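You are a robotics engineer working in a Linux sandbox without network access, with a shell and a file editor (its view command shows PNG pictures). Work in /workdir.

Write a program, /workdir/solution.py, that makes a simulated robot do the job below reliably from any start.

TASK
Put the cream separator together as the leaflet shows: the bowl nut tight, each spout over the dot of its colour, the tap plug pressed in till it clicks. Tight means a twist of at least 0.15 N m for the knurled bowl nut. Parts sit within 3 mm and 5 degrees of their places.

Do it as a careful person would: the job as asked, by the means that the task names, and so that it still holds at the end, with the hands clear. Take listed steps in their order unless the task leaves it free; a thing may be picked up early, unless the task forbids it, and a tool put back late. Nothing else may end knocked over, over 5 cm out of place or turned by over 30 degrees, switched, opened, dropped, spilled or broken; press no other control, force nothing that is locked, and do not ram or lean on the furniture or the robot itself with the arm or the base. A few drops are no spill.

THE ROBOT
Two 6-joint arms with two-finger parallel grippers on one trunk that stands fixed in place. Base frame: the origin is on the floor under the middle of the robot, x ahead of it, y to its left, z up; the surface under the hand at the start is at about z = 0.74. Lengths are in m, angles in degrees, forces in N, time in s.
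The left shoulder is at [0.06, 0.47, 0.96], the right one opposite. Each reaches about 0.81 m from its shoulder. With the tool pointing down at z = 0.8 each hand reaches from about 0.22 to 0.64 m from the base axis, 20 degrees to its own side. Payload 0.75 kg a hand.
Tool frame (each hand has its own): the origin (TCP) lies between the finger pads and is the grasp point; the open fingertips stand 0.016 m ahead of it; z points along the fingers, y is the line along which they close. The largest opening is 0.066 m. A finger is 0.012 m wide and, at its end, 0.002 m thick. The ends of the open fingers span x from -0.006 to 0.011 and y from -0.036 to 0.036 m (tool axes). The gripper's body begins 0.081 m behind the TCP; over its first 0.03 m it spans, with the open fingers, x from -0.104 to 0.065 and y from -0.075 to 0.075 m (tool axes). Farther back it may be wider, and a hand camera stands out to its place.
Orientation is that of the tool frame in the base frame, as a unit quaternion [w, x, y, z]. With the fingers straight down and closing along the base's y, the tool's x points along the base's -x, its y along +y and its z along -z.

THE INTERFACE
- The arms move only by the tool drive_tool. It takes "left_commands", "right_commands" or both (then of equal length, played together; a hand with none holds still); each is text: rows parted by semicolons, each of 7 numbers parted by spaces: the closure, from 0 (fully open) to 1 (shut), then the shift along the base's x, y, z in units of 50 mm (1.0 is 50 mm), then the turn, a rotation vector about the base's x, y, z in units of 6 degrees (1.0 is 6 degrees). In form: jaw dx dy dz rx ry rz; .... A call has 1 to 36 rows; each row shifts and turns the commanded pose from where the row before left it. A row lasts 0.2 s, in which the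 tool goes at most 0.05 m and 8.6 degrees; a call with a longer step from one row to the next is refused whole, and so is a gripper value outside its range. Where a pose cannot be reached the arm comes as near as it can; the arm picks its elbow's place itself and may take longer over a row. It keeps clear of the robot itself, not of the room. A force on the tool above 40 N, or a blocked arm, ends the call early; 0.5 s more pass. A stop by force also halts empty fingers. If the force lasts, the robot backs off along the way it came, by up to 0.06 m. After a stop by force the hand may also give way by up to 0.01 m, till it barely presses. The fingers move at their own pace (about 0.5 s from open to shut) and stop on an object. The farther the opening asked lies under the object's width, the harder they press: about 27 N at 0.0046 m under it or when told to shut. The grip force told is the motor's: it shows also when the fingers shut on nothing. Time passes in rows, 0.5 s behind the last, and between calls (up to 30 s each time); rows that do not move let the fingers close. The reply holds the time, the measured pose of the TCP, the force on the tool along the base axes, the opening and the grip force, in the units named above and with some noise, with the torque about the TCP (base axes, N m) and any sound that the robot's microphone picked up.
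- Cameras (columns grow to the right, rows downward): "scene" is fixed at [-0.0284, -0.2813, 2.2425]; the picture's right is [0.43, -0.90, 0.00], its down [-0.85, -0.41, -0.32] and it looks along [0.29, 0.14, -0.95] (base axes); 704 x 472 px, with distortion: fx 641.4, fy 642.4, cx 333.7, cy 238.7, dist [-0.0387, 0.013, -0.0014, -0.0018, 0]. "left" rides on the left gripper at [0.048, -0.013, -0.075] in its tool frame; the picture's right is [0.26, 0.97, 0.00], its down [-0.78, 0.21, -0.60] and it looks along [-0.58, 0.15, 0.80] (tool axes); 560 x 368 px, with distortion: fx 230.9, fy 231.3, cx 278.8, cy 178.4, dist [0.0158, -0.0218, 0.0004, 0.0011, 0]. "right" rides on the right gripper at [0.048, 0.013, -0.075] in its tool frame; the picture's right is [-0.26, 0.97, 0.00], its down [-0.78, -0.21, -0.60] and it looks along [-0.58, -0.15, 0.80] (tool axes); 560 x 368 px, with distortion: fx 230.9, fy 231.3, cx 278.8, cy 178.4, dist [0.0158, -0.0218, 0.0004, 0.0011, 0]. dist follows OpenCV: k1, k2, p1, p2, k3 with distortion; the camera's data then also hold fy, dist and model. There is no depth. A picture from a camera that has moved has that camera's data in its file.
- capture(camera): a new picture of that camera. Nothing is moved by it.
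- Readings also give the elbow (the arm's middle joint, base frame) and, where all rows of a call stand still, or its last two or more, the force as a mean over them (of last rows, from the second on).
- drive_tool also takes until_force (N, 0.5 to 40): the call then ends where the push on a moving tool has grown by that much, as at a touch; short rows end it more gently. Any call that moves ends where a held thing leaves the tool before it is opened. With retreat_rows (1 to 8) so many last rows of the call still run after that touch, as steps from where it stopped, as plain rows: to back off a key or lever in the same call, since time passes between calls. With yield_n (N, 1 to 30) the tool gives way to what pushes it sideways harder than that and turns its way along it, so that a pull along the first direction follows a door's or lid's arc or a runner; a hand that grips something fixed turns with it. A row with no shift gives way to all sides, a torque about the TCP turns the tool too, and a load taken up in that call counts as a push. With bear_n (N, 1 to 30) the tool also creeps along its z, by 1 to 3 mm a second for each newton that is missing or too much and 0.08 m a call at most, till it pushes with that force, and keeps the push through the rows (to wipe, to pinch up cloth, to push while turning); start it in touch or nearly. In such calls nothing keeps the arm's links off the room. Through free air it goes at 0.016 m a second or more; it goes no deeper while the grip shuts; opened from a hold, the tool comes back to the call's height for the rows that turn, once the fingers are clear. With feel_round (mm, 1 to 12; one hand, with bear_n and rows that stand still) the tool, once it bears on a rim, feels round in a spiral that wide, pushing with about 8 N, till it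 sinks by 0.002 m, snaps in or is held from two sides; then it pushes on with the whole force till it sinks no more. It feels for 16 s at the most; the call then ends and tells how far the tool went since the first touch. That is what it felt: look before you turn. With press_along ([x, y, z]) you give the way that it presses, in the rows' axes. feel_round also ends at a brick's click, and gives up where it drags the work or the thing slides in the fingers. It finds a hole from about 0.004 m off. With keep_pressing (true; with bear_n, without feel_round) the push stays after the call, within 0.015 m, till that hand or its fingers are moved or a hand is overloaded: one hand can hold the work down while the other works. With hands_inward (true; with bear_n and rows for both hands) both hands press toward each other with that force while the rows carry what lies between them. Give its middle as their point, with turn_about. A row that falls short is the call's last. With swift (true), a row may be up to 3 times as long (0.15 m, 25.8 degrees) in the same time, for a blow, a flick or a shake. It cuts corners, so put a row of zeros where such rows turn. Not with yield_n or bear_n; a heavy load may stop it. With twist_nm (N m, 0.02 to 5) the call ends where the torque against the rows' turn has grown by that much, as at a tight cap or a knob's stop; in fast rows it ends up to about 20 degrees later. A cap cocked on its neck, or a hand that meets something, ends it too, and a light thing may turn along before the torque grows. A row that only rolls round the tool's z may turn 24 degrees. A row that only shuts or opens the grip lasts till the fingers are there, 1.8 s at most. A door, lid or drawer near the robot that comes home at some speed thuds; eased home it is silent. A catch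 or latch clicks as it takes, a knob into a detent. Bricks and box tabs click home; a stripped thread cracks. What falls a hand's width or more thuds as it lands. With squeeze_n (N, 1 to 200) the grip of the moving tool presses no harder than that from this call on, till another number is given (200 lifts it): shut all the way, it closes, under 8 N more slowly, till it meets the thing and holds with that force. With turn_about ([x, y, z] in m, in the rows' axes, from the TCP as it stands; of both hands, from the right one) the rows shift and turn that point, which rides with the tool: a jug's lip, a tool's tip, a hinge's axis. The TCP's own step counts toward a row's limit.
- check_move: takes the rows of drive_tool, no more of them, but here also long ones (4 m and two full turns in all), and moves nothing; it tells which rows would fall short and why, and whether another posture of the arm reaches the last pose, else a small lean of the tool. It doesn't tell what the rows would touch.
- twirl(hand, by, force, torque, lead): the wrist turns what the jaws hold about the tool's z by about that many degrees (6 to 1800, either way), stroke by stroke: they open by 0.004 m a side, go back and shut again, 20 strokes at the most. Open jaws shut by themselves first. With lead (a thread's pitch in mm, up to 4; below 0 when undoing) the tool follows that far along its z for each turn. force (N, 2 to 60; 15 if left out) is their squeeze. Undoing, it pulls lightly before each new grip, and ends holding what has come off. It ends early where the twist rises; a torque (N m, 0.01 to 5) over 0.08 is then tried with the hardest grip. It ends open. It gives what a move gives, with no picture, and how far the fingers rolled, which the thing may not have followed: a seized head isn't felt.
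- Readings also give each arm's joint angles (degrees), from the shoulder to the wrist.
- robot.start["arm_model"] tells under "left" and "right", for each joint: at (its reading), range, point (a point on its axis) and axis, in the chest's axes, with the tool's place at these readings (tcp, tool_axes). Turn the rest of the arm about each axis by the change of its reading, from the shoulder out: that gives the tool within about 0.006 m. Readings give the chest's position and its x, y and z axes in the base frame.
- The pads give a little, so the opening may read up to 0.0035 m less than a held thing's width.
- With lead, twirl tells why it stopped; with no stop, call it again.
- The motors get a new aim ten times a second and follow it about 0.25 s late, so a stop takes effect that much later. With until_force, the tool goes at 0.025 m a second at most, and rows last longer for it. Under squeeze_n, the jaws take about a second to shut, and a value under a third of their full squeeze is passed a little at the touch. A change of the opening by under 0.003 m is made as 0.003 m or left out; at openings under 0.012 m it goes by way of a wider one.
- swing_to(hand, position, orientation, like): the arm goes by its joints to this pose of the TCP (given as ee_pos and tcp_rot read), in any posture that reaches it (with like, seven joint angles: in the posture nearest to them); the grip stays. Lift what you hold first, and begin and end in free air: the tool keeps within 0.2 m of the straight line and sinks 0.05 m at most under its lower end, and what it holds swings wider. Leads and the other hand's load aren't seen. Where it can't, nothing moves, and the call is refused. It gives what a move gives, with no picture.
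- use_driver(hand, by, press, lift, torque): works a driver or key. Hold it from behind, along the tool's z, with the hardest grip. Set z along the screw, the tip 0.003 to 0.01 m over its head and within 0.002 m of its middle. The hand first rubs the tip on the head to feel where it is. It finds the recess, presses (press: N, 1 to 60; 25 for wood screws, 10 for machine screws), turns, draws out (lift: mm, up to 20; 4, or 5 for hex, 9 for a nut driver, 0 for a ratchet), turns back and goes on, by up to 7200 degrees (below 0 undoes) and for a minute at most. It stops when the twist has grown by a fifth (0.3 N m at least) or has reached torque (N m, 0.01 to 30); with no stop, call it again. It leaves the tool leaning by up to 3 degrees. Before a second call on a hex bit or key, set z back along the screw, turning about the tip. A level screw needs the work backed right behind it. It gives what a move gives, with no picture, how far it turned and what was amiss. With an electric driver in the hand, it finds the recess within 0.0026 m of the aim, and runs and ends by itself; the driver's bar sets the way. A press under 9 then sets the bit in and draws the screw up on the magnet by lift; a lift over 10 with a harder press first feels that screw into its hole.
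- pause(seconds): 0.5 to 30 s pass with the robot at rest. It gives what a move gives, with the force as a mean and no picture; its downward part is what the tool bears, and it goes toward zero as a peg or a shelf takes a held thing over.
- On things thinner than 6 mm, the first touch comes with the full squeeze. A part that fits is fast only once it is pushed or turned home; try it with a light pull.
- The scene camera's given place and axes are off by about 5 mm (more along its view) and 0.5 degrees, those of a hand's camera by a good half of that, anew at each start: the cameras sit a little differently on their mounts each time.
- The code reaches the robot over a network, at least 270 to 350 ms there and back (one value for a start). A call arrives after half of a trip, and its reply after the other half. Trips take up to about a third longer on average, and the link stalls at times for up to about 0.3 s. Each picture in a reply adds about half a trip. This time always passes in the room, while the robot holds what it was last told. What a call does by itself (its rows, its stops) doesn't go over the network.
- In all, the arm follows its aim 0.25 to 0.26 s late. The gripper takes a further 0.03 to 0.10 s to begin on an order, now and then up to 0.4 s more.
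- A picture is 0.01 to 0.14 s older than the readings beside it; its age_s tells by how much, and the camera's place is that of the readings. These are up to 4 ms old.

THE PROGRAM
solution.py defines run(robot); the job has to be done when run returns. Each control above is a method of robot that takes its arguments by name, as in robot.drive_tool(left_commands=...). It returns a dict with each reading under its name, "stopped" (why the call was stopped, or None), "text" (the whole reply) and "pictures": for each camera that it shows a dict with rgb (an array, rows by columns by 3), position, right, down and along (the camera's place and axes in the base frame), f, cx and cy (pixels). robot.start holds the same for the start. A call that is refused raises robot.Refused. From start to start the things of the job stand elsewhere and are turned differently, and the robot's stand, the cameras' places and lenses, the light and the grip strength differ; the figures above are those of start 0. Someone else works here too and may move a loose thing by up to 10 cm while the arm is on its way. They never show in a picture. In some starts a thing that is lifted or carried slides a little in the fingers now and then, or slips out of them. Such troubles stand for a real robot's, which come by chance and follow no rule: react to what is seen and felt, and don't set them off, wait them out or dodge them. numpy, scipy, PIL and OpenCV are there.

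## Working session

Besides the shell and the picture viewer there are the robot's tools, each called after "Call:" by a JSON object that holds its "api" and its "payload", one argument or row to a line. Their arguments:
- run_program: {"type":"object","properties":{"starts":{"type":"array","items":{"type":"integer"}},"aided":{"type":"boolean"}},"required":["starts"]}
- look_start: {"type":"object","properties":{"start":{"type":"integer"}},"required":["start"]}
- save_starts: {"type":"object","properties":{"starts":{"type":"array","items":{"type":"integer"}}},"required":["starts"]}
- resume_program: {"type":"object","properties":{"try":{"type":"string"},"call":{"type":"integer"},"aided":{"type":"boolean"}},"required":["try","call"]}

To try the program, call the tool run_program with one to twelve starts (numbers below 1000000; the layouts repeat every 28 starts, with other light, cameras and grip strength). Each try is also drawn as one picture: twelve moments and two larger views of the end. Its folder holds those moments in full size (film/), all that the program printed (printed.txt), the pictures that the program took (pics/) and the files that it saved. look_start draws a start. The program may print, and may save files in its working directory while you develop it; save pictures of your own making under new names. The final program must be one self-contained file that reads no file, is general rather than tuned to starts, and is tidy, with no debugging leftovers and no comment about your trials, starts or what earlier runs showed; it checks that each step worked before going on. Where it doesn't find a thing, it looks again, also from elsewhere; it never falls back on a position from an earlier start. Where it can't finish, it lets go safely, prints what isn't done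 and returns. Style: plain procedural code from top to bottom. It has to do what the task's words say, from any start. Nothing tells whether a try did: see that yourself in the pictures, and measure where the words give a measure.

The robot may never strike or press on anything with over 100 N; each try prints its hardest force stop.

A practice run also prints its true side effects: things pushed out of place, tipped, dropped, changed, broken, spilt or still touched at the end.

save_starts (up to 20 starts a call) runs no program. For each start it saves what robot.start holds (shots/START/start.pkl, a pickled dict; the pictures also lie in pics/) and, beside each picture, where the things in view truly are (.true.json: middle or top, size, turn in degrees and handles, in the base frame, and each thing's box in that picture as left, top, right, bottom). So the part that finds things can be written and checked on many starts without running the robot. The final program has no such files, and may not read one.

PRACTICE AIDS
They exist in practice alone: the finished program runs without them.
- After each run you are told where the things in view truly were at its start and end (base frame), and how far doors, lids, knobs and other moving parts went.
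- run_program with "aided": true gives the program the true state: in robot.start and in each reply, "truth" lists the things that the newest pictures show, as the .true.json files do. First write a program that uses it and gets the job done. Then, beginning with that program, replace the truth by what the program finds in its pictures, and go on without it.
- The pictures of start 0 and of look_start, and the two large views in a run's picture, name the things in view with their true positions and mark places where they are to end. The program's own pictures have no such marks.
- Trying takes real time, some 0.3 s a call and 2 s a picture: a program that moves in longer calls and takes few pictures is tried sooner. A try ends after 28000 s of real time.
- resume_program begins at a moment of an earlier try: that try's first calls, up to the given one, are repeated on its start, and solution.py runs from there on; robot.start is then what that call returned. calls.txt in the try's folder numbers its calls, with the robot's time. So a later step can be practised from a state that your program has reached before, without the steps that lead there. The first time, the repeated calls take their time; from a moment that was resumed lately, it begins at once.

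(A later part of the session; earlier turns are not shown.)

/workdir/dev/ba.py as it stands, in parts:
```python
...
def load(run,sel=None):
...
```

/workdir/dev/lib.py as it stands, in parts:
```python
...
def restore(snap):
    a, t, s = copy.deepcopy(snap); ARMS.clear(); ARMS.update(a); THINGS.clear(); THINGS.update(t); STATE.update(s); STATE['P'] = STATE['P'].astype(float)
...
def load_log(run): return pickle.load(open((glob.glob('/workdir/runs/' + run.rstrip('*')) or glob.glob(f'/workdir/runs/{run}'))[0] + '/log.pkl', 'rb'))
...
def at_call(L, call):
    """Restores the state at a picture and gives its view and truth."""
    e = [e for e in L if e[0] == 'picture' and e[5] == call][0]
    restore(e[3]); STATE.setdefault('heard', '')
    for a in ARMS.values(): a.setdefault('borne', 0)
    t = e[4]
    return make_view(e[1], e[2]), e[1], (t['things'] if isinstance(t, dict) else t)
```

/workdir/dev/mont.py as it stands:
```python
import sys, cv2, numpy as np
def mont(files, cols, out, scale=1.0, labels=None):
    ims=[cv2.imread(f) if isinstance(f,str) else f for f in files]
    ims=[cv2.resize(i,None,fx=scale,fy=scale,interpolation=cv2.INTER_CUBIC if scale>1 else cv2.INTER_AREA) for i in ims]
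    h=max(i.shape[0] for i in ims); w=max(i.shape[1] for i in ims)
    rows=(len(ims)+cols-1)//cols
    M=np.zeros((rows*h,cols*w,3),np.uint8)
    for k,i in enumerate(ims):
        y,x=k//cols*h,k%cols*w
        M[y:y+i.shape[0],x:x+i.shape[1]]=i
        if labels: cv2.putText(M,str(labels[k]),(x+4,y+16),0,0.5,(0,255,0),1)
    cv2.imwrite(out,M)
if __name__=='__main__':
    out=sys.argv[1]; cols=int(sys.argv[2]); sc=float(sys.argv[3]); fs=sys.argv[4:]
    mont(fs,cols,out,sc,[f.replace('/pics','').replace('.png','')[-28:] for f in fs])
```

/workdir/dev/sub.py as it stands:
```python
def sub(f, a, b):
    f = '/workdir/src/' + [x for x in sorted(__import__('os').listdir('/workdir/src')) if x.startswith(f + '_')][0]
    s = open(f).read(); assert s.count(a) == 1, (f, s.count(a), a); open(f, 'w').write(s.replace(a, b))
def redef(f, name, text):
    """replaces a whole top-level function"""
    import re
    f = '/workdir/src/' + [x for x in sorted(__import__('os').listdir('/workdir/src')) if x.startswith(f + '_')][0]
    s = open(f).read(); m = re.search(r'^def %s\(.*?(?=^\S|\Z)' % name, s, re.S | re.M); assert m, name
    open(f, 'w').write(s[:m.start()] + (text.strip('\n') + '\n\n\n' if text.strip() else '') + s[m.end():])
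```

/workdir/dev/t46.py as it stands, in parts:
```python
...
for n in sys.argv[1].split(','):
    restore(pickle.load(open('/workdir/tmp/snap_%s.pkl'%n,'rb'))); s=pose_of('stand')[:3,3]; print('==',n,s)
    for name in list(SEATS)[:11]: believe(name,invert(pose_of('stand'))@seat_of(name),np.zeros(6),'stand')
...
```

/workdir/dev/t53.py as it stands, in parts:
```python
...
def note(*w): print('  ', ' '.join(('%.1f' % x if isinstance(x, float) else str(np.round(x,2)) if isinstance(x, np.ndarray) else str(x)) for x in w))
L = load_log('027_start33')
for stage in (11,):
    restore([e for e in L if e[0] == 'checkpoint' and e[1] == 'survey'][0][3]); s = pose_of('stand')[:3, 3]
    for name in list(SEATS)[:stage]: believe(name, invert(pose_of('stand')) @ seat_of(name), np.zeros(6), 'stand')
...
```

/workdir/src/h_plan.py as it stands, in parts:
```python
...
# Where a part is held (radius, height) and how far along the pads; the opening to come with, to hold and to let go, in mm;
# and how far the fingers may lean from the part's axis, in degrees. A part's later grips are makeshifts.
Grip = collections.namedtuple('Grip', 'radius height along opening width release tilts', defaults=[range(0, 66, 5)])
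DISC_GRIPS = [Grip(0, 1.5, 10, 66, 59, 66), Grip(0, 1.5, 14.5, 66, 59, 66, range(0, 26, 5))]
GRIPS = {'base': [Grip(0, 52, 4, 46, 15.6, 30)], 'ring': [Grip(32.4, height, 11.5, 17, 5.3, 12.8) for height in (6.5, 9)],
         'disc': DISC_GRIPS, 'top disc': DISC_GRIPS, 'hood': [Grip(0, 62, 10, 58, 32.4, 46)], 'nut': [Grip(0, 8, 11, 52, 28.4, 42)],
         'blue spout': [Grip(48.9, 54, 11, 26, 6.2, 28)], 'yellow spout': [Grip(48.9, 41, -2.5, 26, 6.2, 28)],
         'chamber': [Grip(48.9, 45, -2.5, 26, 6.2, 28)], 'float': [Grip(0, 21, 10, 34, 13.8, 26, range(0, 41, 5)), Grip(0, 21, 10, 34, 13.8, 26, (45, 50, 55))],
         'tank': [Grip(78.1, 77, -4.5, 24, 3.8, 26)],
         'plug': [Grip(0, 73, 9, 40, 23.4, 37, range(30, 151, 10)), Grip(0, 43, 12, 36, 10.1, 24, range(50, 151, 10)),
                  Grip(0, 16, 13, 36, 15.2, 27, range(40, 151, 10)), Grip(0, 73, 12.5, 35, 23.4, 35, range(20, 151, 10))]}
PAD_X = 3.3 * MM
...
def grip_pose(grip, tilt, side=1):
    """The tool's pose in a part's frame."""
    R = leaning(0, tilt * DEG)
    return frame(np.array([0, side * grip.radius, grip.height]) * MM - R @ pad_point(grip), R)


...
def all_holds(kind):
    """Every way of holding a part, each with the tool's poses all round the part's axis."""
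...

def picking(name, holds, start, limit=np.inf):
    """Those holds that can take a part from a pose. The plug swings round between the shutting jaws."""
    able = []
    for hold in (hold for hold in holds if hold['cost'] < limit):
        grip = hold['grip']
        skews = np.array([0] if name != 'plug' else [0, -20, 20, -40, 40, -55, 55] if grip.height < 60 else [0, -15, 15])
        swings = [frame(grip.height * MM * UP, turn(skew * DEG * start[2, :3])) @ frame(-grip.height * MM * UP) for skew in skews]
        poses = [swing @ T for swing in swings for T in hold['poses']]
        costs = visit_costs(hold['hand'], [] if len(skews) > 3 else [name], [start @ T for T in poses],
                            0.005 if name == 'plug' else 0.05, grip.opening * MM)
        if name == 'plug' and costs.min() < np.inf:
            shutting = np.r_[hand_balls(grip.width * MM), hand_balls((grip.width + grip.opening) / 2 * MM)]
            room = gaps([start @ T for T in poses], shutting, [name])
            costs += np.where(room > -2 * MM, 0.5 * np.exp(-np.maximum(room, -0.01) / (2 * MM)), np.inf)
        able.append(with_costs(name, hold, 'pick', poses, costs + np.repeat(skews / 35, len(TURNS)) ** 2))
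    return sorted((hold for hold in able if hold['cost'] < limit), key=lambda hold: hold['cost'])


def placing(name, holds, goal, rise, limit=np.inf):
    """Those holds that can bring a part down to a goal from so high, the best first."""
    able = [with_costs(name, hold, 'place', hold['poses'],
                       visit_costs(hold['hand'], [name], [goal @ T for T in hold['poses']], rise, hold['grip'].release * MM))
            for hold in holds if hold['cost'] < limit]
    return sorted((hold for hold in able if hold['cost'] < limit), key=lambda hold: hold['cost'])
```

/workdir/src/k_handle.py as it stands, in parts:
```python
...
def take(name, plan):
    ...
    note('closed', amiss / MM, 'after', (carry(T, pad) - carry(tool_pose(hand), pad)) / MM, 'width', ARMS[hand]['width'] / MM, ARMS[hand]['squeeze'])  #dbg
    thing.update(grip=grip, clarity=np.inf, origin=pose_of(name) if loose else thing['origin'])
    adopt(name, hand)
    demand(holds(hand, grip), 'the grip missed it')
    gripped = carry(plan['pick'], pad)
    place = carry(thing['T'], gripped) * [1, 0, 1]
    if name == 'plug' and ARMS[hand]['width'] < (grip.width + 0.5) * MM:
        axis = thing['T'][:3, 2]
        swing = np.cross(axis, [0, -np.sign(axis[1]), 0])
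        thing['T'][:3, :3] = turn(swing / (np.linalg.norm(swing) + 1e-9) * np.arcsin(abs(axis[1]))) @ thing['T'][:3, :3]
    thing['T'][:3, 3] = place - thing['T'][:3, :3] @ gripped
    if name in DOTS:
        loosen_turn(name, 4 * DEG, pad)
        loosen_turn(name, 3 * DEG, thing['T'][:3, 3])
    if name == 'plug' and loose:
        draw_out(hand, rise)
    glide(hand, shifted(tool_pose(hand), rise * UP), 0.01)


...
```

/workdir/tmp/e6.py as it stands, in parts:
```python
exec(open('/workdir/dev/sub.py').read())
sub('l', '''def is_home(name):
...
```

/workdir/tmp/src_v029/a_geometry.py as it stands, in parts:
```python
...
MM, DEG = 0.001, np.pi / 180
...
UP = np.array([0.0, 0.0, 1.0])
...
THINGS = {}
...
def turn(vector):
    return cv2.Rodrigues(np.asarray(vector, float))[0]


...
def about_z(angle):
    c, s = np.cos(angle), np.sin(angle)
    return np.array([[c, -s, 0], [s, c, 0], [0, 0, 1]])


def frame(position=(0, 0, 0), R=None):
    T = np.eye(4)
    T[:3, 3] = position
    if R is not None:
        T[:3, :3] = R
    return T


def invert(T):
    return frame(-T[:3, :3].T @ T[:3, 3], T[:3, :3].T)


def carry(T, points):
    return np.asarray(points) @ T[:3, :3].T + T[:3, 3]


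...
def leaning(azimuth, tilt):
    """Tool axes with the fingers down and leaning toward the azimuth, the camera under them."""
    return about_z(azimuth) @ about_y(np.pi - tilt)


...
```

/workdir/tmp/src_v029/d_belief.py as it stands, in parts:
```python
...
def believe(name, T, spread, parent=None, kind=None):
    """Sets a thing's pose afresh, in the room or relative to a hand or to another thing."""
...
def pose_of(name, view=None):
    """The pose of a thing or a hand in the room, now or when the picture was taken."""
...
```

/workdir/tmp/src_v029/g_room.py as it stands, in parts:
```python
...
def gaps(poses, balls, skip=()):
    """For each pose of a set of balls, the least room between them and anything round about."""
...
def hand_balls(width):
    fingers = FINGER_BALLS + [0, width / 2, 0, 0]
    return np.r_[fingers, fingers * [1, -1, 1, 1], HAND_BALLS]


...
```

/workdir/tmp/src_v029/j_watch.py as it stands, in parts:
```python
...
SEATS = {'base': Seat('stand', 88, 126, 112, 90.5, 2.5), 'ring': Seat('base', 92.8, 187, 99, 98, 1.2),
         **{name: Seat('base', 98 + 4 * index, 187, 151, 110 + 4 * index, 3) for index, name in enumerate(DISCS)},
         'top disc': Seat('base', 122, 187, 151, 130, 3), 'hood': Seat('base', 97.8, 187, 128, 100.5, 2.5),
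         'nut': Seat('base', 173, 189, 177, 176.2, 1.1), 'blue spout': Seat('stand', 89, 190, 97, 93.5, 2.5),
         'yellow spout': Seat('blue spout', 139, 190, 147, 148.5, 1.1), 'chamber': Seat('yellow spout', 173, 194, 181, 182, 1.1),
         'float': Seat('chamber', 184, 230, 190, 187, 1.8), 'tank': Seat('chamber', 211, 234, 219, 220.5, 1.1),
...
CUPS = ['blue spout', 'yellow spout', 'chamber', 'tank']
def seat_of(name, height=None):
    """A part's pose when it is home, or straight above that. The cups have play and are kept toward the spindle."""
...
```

```bash
cd /workdir; cat dev/dry.py | head -70; grep -h -i "shove\|push\|^==\|relay plug" tmp/dry_a.txt tmp/dry_b.txt | cut -c1-170 | head -50
```

```text
# dry.py "n,n" [v] [cups] : the whole job with a perfect arm and stubbed vision
exec(open('/workdir/dev/lib.py').read())
import traceback; _grip()
OUT = []; NOW = {'step': '', 'width': 0.0, 'worst': {}}
VERB = 'v' in sys.argv
def reply():
    STATE['reply'] = {'stopped': None, 'time': 0, **{h + k: np.zeros(3) for h in SIDE for k in ('_contact_force', '_wrist_torque')}}
    return dict(STATE['reply'])
def send(hand, aims, **o):
    CALLS[0] += 1
    a = ARMS[hand]; a['width'] = max(OPENING * (1 - a['jaw']), NOW['width'] if held_by(hand) or NOW.get('taking') == hand else 0); return reply()
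def follow(hand, path, rest=1, free=True, **o):
    send(hand, []); a = ARMS[hand]
    skip = [NOW.get('name')] + (['hood', 'nut'] if 'tight' in NOW['step'] else [])
    room = min(gaps([tool_pose(hand, q) for q in path], hand_balls(a['width']), skip).min(), gaps([forearm_pose(hand, q) for q in path], FOREARM_BALLS).min())
    gap = arms_apart(hand, path, [ARMS[other_hand(hand)]['q']]).min()
    caller = [f.name for f in traceback.extract_stack() if f.name not in ('follow', 'move', 'glide', 'send')][-2:]
    if room < -1.5 * MM or gap < (0 if 'tight' in NOW['step'] else 8 * MM): OUT.append('%s: %s %s room %.0f apart %.0f' % (NOW['step'], hand[0], '>'.join(caller), room / MM, gap / MM))
    a['q'] = path[-1].copy(); a['aim'] = path[-1].copy(); return reply()
def photograph(hand): CALLS[0] += 1; return blank_view(hand, ARMS[hand]['q'], ARMS[hand]['width'])
def fit_pose(view, name, edges=None, limit=60):
    T = predict(view, name)[0]
    if T[2, 3] < -0.1: return None
    p = visible_edges(view, THINGS[name]['kind'], T)[0]; free = uncovered(view, name, carry(T, p)); p = p[free]
    if len(p) < 12: return None
    return {'T': T, 'prior': T, 'quality': 0.8, 'surprise': 0, 'shown': free.mean(), 'count': len(p), 'outlying': np.ones((np.hypot(p[:, 0], p[:, 1]) > 0.065).sum())}
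def absorb(*a): pass
def truth_of(*a): return ""
def hunt(view, name, *a): return track(view, name)
def track_neighbours(*a): pass
def view_machine(hand, skip=None): return dict(photograph(hand), fits=[])
def track_lying_plug(view): return track(view, 'plug')
def pipe_yaw(*a): return 0.0, 0.8
def record(*a): pass
def search(name, views=()): OUT.append(NOW['step'] + ': SEARCH ' + name); THINGS[name]['lost'] = False; return True
def note(*w):
    text = ' '.join(('%.1f' % x if isinstance(x, float) else str(np.round(x)) if isinstance(x, np.ndarray) else str(x)) for x in w)
    if VERB and w[0] in ('no post', 'watch', 'plan', 'relay', 'post', 'strokes', 'press with', 'take off', 'turn spout', 'draw out', 'push'): print('   ', text[:150])
    if w[0] == 'no post' or w[0] == 'watch' and w[3] is None and not NOW['worst'].get((NOW['step'], 'w')): OUT.append(NOW['step'] + ': ' + text[:20]); NOW['worst'][NOW['step'], 'w'] = 1
    if w[0] == 'plan' and w[4] > 7 or w[0] == 'press with' and w[2] > 7: OUT.append(text[:60])
    if w[0] == 'push': OUT.append(text[:30])
    if w[0] == 'relay': OUT.append('relay %s %.1f>%.1f' % (w[1], w[5], w[6][0]))
def press(hand, q, point, force, shift):
    STATE['heard'] += 'snap' if 'press' in NOW['step'] and force > 6 else ''; return reply()
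_take, _stroke, _seek = take, stroke_nut, seek_pipe
def take(name, plan):
    NOW.update(name=name, width=plan['grip'].width * MM, taking=plan['hand'])
    try: _take(name, plan)
    finally: NOW['taking'] = None
def stroke_nut(hand, grip, idle):
    THINGS['nut']['T'] = frame([0, 0, 0.164]); NOW.update(width=0.028, taking=hand); _stroke(hand, grip, idle); NOW['taking'] = None; return True
_pinch = pinch_neck
def pinch_neck(hand, hold): NOW.update(width=0.031, taking=hand); _pinch(hand, hold); NOW['taking'] = None
def seek_pipe(hands, name):
    ok = _seek(hands, name)
    if not ok: OUT.append(NOW['step'] + ': pipe unseen')
    return ok
def extra_turns():
    for name, angle in ('blue spout', 20), ('blue spout', -20), ('yellow spout', 15), ('yellow spout', -15):
        NOW.update(step='turn %s %d' % (name[0], angle), name=name)
        THINGS[name]['T'] = invert(pose_of('stand')) @ seat_of(name) @ frame(R=about_z(angle * DEG))
        try: measure_spout(name); turn_spout(name, 0)
        except RuntimeError as e: OUT.append('%s: FAIL %s' % (NOW['step'], e))
        THINGS[name]['T'] = invert(pose_of('stand')) @ seat_of(name)
def extra_mend():
    for name in CUPS[:0:-1]: NOW['step'] = 'off ' + name; take_off(name)
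def dry(n):
    restore(pickle.load(open('/workdir/tmp/snap_%d.pkl' % n, 'rb'))); STATE['heard'] = ''; OUT.clear(); CALLS[0] = 0; NOW['worst'] = {}; t = time.time()
    for a in ARMS.values(): a.update(borne=0, squeeze=0.0, jaw=0.0, width=OPENING, aim=a['q'].copy())
    for th in THINGS.values(): th.pop('origin', None)
0 (528 calls 78s) relay plug 4.5>1.0
1 (520 calls 145s) relay plug 2.7>0.9
6 (515 calls 71s) relay plug 3.1>1.0
7 (517 calls 77s) relay plug 6.5>1.2
9 (514 calls 73s) relay plug 2.7>0.9
10 (531 calls 68s) relay plug 3.8>1.0
11 (515 calls 78s) relay plug 3.3>0.9
12 (528 calls 80s) relay plug 5.5>1.7
13 (527 calls 94s) relay plug 8.7>0.9
14 (519 calls 89s) relay plug 1.9>1.0
17 (557 calls 101s) relay nut 3.4>1.9 | relay plug 9.2>1.2 | relay float 0.9>2.0
20 (513 calls 73s) tighten nut: r stroke_nut>orbit room 13 apart -0 | relay plug 3.2>1.3
21 (517 calls 89s) tighten nut: r stroke_nut>orbit room 13 apart -0 | relay plug 2.8>1.0
22 (527 calls 92s) relay plug 1.7>0.9
23 (533 calls 73s) plan disc 4 left 45 7.6 | relay plug 1.9>1.1 | relay float 3.7>1.1
24 (530 calls 97s) relay plug 7.0>1.0 | bring plug w: r take>take room -2 apart 106 | bring plug w: r take>take room -4 apart 98
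25 (526 calls 90s) relay plug 2.5>0.9 | bring plug w: r take>draw_out room -3 apart 152 | bring plug w: r take>draw_out room -10 apart 153
```

```bash
cd /workdir; cat > tmp/e.py <<'P'
exec(open('/workdir/dev/lib.py').read())
new_picking=picking
src=open('/workdir/tmp/src_v029/h_plan.py').read(); ns=dict(globals()); exec(src[src.index('def picking'):src.index('def placing')].replace('def picking','def old_picking'),globals())
for n in (13,26,4,17,24,7,25):
    restore(pickle.load(open('/workdir/tmp/snap_%s.pkl'%n,'rb'))); s = pose_of('stand')[:3, 3]
    for name in list(SEATS)[:11]: believe(name, invert(pose_of('stand')) @ seat_of(name), np.zeros(6), 'stand')
    print(n, (s*1000).round(), ((pose_of('plug')[:3,3]-s)*1000).round(), ((carry(pose_of('plug'),.073*UP)-s)*1000).round())
    for f in old_picking,new_picking:
        for h in f('plug', all_holds('plug'), pose_of('plug'))[:2]:
            g=h['grip']; T=pose_of('plug')@h['pick']
            print('   ',f.__name__[:3],h['hand'][0],g.height,g.along,h['tilt'],round(float(h['cost']),1),'room open/shut',[round(float(gaps([T],hand_balls(w*MM),['plug'])[0]/MM),1) for w in (g.opening,g.width)],'y',T[:3,1].round(2),'z',T[:3,2].round(2),'axis.y',round(float(T[:3,1]@pose_of('plug')[:3,2]),2))
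P
OMP_NUM_THREADS=1 python tmp/e.py | cut -c1-200; cat src/a_geometry.py | sed -n '/^def leaning/,/^def /p' | head; grep -n "^FINGERTIP" src/*.py; sed -n '/^def find_leaflet/,/^def find_plug/p' src/f_find.py
```

```text
13 [409. -56. 740.] [220. -54.   6.] [257.   9.  12.]
26 [454. -51. 740.] [159. -26.  15.] [149. -98.  12.]
    old r 73 12.5 -80 8.5 room open/shut [-1.8, -6.5] y [-0.86 -0.09 -0.5 ] z [ 0.46  0.27 -0.84] axis.y 0.22
4 [ 406. -103.  740.] [259.  63.   6.] [223. 126.  12.]
    old l 73 12.5 -40 7.8 room open/shut [0.4, 3.3] y [0.7  0.67 0.26] z [ 0.62 -0.38 -0.68] axis.y 0.25
    old l 73 12.5 -30 8.8 room open/shut [-1.2, 1.1] y [ 0.67  0.7  -0.26] z [ 0.49 -0.67 -0.55] axis.y 0.25
    pic l 73 12.5 -40 7.9 room open/shut [0.4, 3.3] y [0.7  0.67 0.26] z [ 0.62 -0.38 -0.68] axis.y 0.25
    pic l 73 12.5 -30 9.1 room open/shut [-1.2, 1.1] y [ 0.67  0.7  -0.26] z [ 0.49 -0.67 -0.55] axis.y 0.25
17 [ 451. -154.  740.] [-156. -104.    6.] [-86. -85.  12.]
    old r 73 12.5 60 6.9 room open/shut [-0.3, 2.0] y [-0.27  0.83  0.5 ] z [-0.53  0.31 -0.79] axis.y -0.0
    old r 73 12.5 -100 7.0 room open/shut [-0.0, 2.8] y [ 0.18 -0.85  0.5 ] z [ 0.36 -0.41 -0.84] axis.y 0.0
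    pic r 73 12.5 60 7.2 room open/shut [-0.3, 2.0] y [-0.27  0.83  0.5 ] z [-0.53  0.31 -0.79] axis.y -0.0
    pic r 73 12.5 -100 7.3 room open/shut [-0.0, 2.8] y [ 0.18 -0.85  0.5 ] z [ 0.36 -0.41 -0.84] axis.y 0.0
24 [ 359. -151.  740.] [-113.  -77.    5.] [-44. -58.  21.]
    old r 73 9 100 3.9 room open/shut [0.0, 2.0] y [-0.53  0.81  0.25] z [ 0.2   0.41 -0.89] axis.y -0.24
    old r 73 9 -90 4.2 room open/shut [-1.0, -1.0] y [ 0.53 -0.81 -0.25] z [ 0.05  0.33 -0.94] axis.y 0.24
    pic r 73 9 100 4.2 room open/shut [0.0, 2.0] y [-0.53  0.81  0.25] z [ 0.2   0.41 -0.89] axis.y -0.24
    pic r 73 9 -90 5.1 room open/shut [-1.0, -1.0] y [ 0.53 -0.81 -0.25] z [ 0.05  0.33 -0.94] axis.y 0.24
7 [361. -51. 740.] [170.  61.  11.] [243.  61.  12.]
    old l 43 12 130 5.5 room open/shut [-0.5, -0.5] y [ 0.33  0.91 -0.26] z [ 0.54 -0.41 -0.74] axis.y 0.33
    old l 43 12 -120 5.7 room open/shut [-0.2, -0.2] y [-0.33 -0.91  0.26] z [ 0.4  -0.38 -0.83] axis.y -0.33
    pic l 43 12 -110 6.0 room open/shut [-1.7, 2.4] y [ 0.29 -0.81  0.5 ] z [ 0.49 -0.32 -0.81] axis.y 0.3
    pic l 43 12 130 6.1 room open/shut [-0.5, -0.5] y [ 0.33  0.91 -0.26] z [ 0.54 -0.41 -0.74] axis.y 0.33
25 [ 356. -108.  740.] [  96. -138.    5.] [114. -69.  21.]
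    old r 73 9 -120 1.7 room open/shut [3.1, -5.2] y [ 1. -0.  0.] z [ 0.    0.68 -0.74] axis.y 0.25
    old r 73 9 -110 1.7 room open/shut [3.1, -5.2] y [ 1. -0.  0.] z [ 0.    0.54 -0.84] axis.y 0.25
    pic r 73 9 -110 2.7 room open/shut [1.1, -0.4] y [ 0.97  0.06 -0.25] z [-0.24  0.53 -0.81] axis.y 0.24
    pic r 43 12 -110 2.9 room open/shut [4.9, 4.2] y [ 0.82 -0.51 -0.25] z [ 0.11  0.58 -0.81] axis.y -0.33
def leaning(azimuth, tilt):
    """Tool axes with the fingers down and leaning toward the azimuth, the camera under them."""
    return about_z(azimuth) @ about_y(np.pi - tilt)


def shoulder(hand):
src/c_shapes.py:47:FINGERTIP = FINGER_EDGE[2] * [1, 0, 1]
def find_leaflet(views):
    """The leaflet is an obstacle. Its foot shows behind the stand as a pale strip with bare table before it and at both ends."""
    STATE['leaflet'], grid, best = [], table_grid(5 * MM), 0.25
    pale, _, seen = table_maps(views, grid, grid[..., 0] > pose_of('stand')[0, 3])
    for yaw in np.arange(-20, 21, 2) * DEG:
        along, across = stencil(50, 5, yaw)
        strip, before = (along > 0) & (along < 25), (along > -25) & (along < 0) & (across < 210)
        scores = share(pale, strip & (across < 210)) * share(seen - pale, before) - 0.2 * share(pale, strip & (np.abs(across - 228) < 12))
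        scores *= grid[..., 0] > pose_of('stand')[0, 3] + PLATE[0][1] * MM
        if scores.max() > best:
            best, foot = scores.max(), frame(grid.reshape(-1, 3)[scores.argmax()], about_z(yaw) @ about_y(12 * DEG))
            STATE['leaflet'] = [box(foot, (-3, 60), (-215, 215), (0, 330))]
    note('leaflet', float(best), STATE['leaflet'] and (foot[:3, 3] - pose_of('stand')[:3, 3]) / MM)  #dbg


def find_plug(views):
```

```bash
cd /workdir; cat > tmp/e.py <<'P'
exec(open('/workdir/dev/sub.py').read())
sub('h',"""# and how far the fingers may lean from the part's axis, in degrees. A part's later grips are makeshifts.
Grip = collections.namedtuple('Grip', 'radius height along opening width release tilts', defaults=[range(0, 66, 5)])""",
"""# how far the fingers may lean from the part's axis, in degrees; and whether they pinch it by its end faces.
# A part's later grips are makeshifts.
Grip = collections.namedtuple('Grip', 'radius height along opening width release tilts endwise', defaults=[range(0, 66, 5), False])""")
sub('h',"""                  Grip(0, 16, 13, 36, 15.2, 27, range(40, 151, 10)), Grip(0, 73, 12.5, 35, 23.4, 35, range(20, 151, 10))]}""",
"""                  Grip(0, 73, 21, 36, 18.3, 30, (80, 90, 100), True), Grip(0, 16, 13, 36, 15.2, 27, range(40, 151, 10)),
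                  Grip(0, 73, 12.5, 35, 23.4, 35, range(20, 151, 10))]}""")
sub('h',"    R = leaning(0, tilt * DEG)\n    return frame(np.array([0, side","    R = leaning(0, tilt * DEG) @ about_z(grip.endwise * np.pi / 2)\n    return frame(np.array([0, side")
sub('k',"""        swing = np.cross(axis, [0, -np.sign(axis[1]), 0])
        thing['T'][:3, :3] = turn(swing / (np.linalg.norm(swing) + 1e-9) * np.arcsin(abs(axis[1]))) @ thing['T'][:3, :3]
""","""        square = axis * ([0, 1, 0] if grip.endwise else [1, 0, 1])
        swing = np.cross(axis, square / np.linalg.norm(square))
        thing['T'][:3, :3] = turn(swing / np.sinc(np.arcsin(np.linalg.norm(swing)) / np.pi)) @ thing['T'][:3, :3]
""")
P
python tmp/e.py; cat > dev/t61.py <<'P'
exec(open('/workdir/dev/lib.py').read())
def trial(tag):
    s = pose_of('stand')[:3, 3]
    for name in list(SEATS)[:11]: believe(name, invert(pose_of('stand')) @ seat_of(name), np.zeros(6), 'stand')
    t=time.time(); P = picking('plug', all_holds('plug'), pose_of('plug'))
    seen=set(); out=[]
    for h in P:
        g=h['grip']; k=(h['hand'][0],GRIPS['plug'].index(g))
        if k not in seen: seen.add(k); out.append('%s%d t%d %.1f room %.0f'%(k[0],k[1],h['tilt'],h['cost']-1.5*k[1],min(gaps([pose_of('plug')@h['pick']],hand_balls(w*MM),['plug'])[0] for w in (g.opening,g.width))/MM))
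    print(tag, ((pose_of('plug')[:3,3]-s)*1000).round()[:2], ((carry(pose_of('plug'),.073*UP)-s)*1000).round()[:2], '%.0fs'%(time.time()-t), ' | '.join(out[:5]), flush=True)
for n in sys.argv[1].split(','):
    if n=='33': restore([e for e in load_log('027_start33') if e[0] == 'checkpoint' and e[1] == 'survey'][0][3])
    elif n=='35':
        L = load_log('029_start35'); at_call(L,[e[5] for e in L if e[0]=='picture'][-1])
        for c in CUPS+['float']: THINGS[c]['lost']=True
    else: restore(pickle.load(open('/workdir/tmp/snap_%s.pkl'%n,'rb')))
    trial(n)
P
(OMP_NUM_THREADS=1 python dev/t61.py 33,35,13,26,4,17,7 > tmp/a.txt 2>&1 &  OMP_NUM_THREADS=1 python dev/t61.py 24,25,12,0,5 > tmp/b.txt 2>&1; wait); cat tmp/a.txt tmp/b.txt | cut -c1-220
```

```text
33 [106.  74.] [39. 46.] 4s l2 t-100 2.6 room 2
35 [175.  45.] [248.  45.] 3s l3 t-130 7.4 room -0
13 [220. -54.] [257.   9.] 1s 
26 [159. -26.] [149. -98.] 3s r2 t-80 3.3 room 3
4 [259.  63.] [223. 126.] 1s l4 t-40 3.4 room 0
17 [-156. -104.] [-86. -85.] 8s r2 t-100 0.6 room 9 | r1 t130 6.2 room -1 | r4 t60 2.7 room -0
7 [170.  61.] [243.  61.] 3s l1 t-110 4.5 room -2 | l3 t130 4.0 room 1
24 [-113.  -77.] [-44. -58.] 8s r0 t100 4.2 room 0 | r2 t80 3.5 room -1 | r4 t-90 2.3 room 1
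25 [  96. -138.] [114. -69.] 8s r0 t-110 2.7 room -0 | r1 t-110 1.4 room 4 | r3 t90 1.0 room 4 | r4 t-110 2.2 room 0
12 [101. 100.] [65. 38.] 6s l0 t-120 2.3 room 2 | l1 t-120 2.9 room 2 | l2 t-100 2.6 room 2 | l3 t-120 2.5 room 3 | l4 t-120 1.5 room 5
0 [-85.  55.] [-113.  -12.] 11s r2 t80 0.5 room 13 | r1 t-80 2.3 room 0 | l2 t-90 1.1 room 11 | l1 t100 3.3 room -0 | r3 t-70 2.5 room 3
5 [107.  74.] [40. 46.] 4s l2 t-100 2.6 room 2
```

```bash
cd /workdir; sed -i 's/list(SEATS)\[:11\]/list(SEATS)[:int(sys.argv[2]) if len(sys.argv)>2 else 11]/' dev/t61.py; (OMP_NUM_THREADS=1 python dev/t61.py 13,26,4,7,5,17 16 > tmp/a.txt 2>&1 &  OMP_NUM_THREADS=1 python dev/t29.py 13,4,7,26 > tmp/b.txt 2>&1; wait); cat tmp/a.txt tmp/b.txt | cut -c1-220
```

```text
13 [220. -54.] [257.   9.] 1s r3 t120 3.9 room -0
26 [159. -26.] [149. -98.] 3s r0 t50 3.0 room 0 | r2 t-80 3.3 room 3 | r4 t50 1.7 room 3
4 [259.  63.] [223. 126.] 1s l4 t-40 3.4 room 0
7 [170.  61.] [243.  61.] 3s l1 t-110 4.5 room -2 | l3 t130 4.0 room 1
5 [107.  74.] [40. 46.] 4s l2 t-100 2.6 room 2
17 [-156. -104.] [-86. -85.] 9s r0 t-110 1.8 room 5 | r2 t90 0.3 room 12 | r1 t-100 2.3 room 5 | r3 t-90 1.8 room 4 | r4 t-110 1.3 room 4
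```

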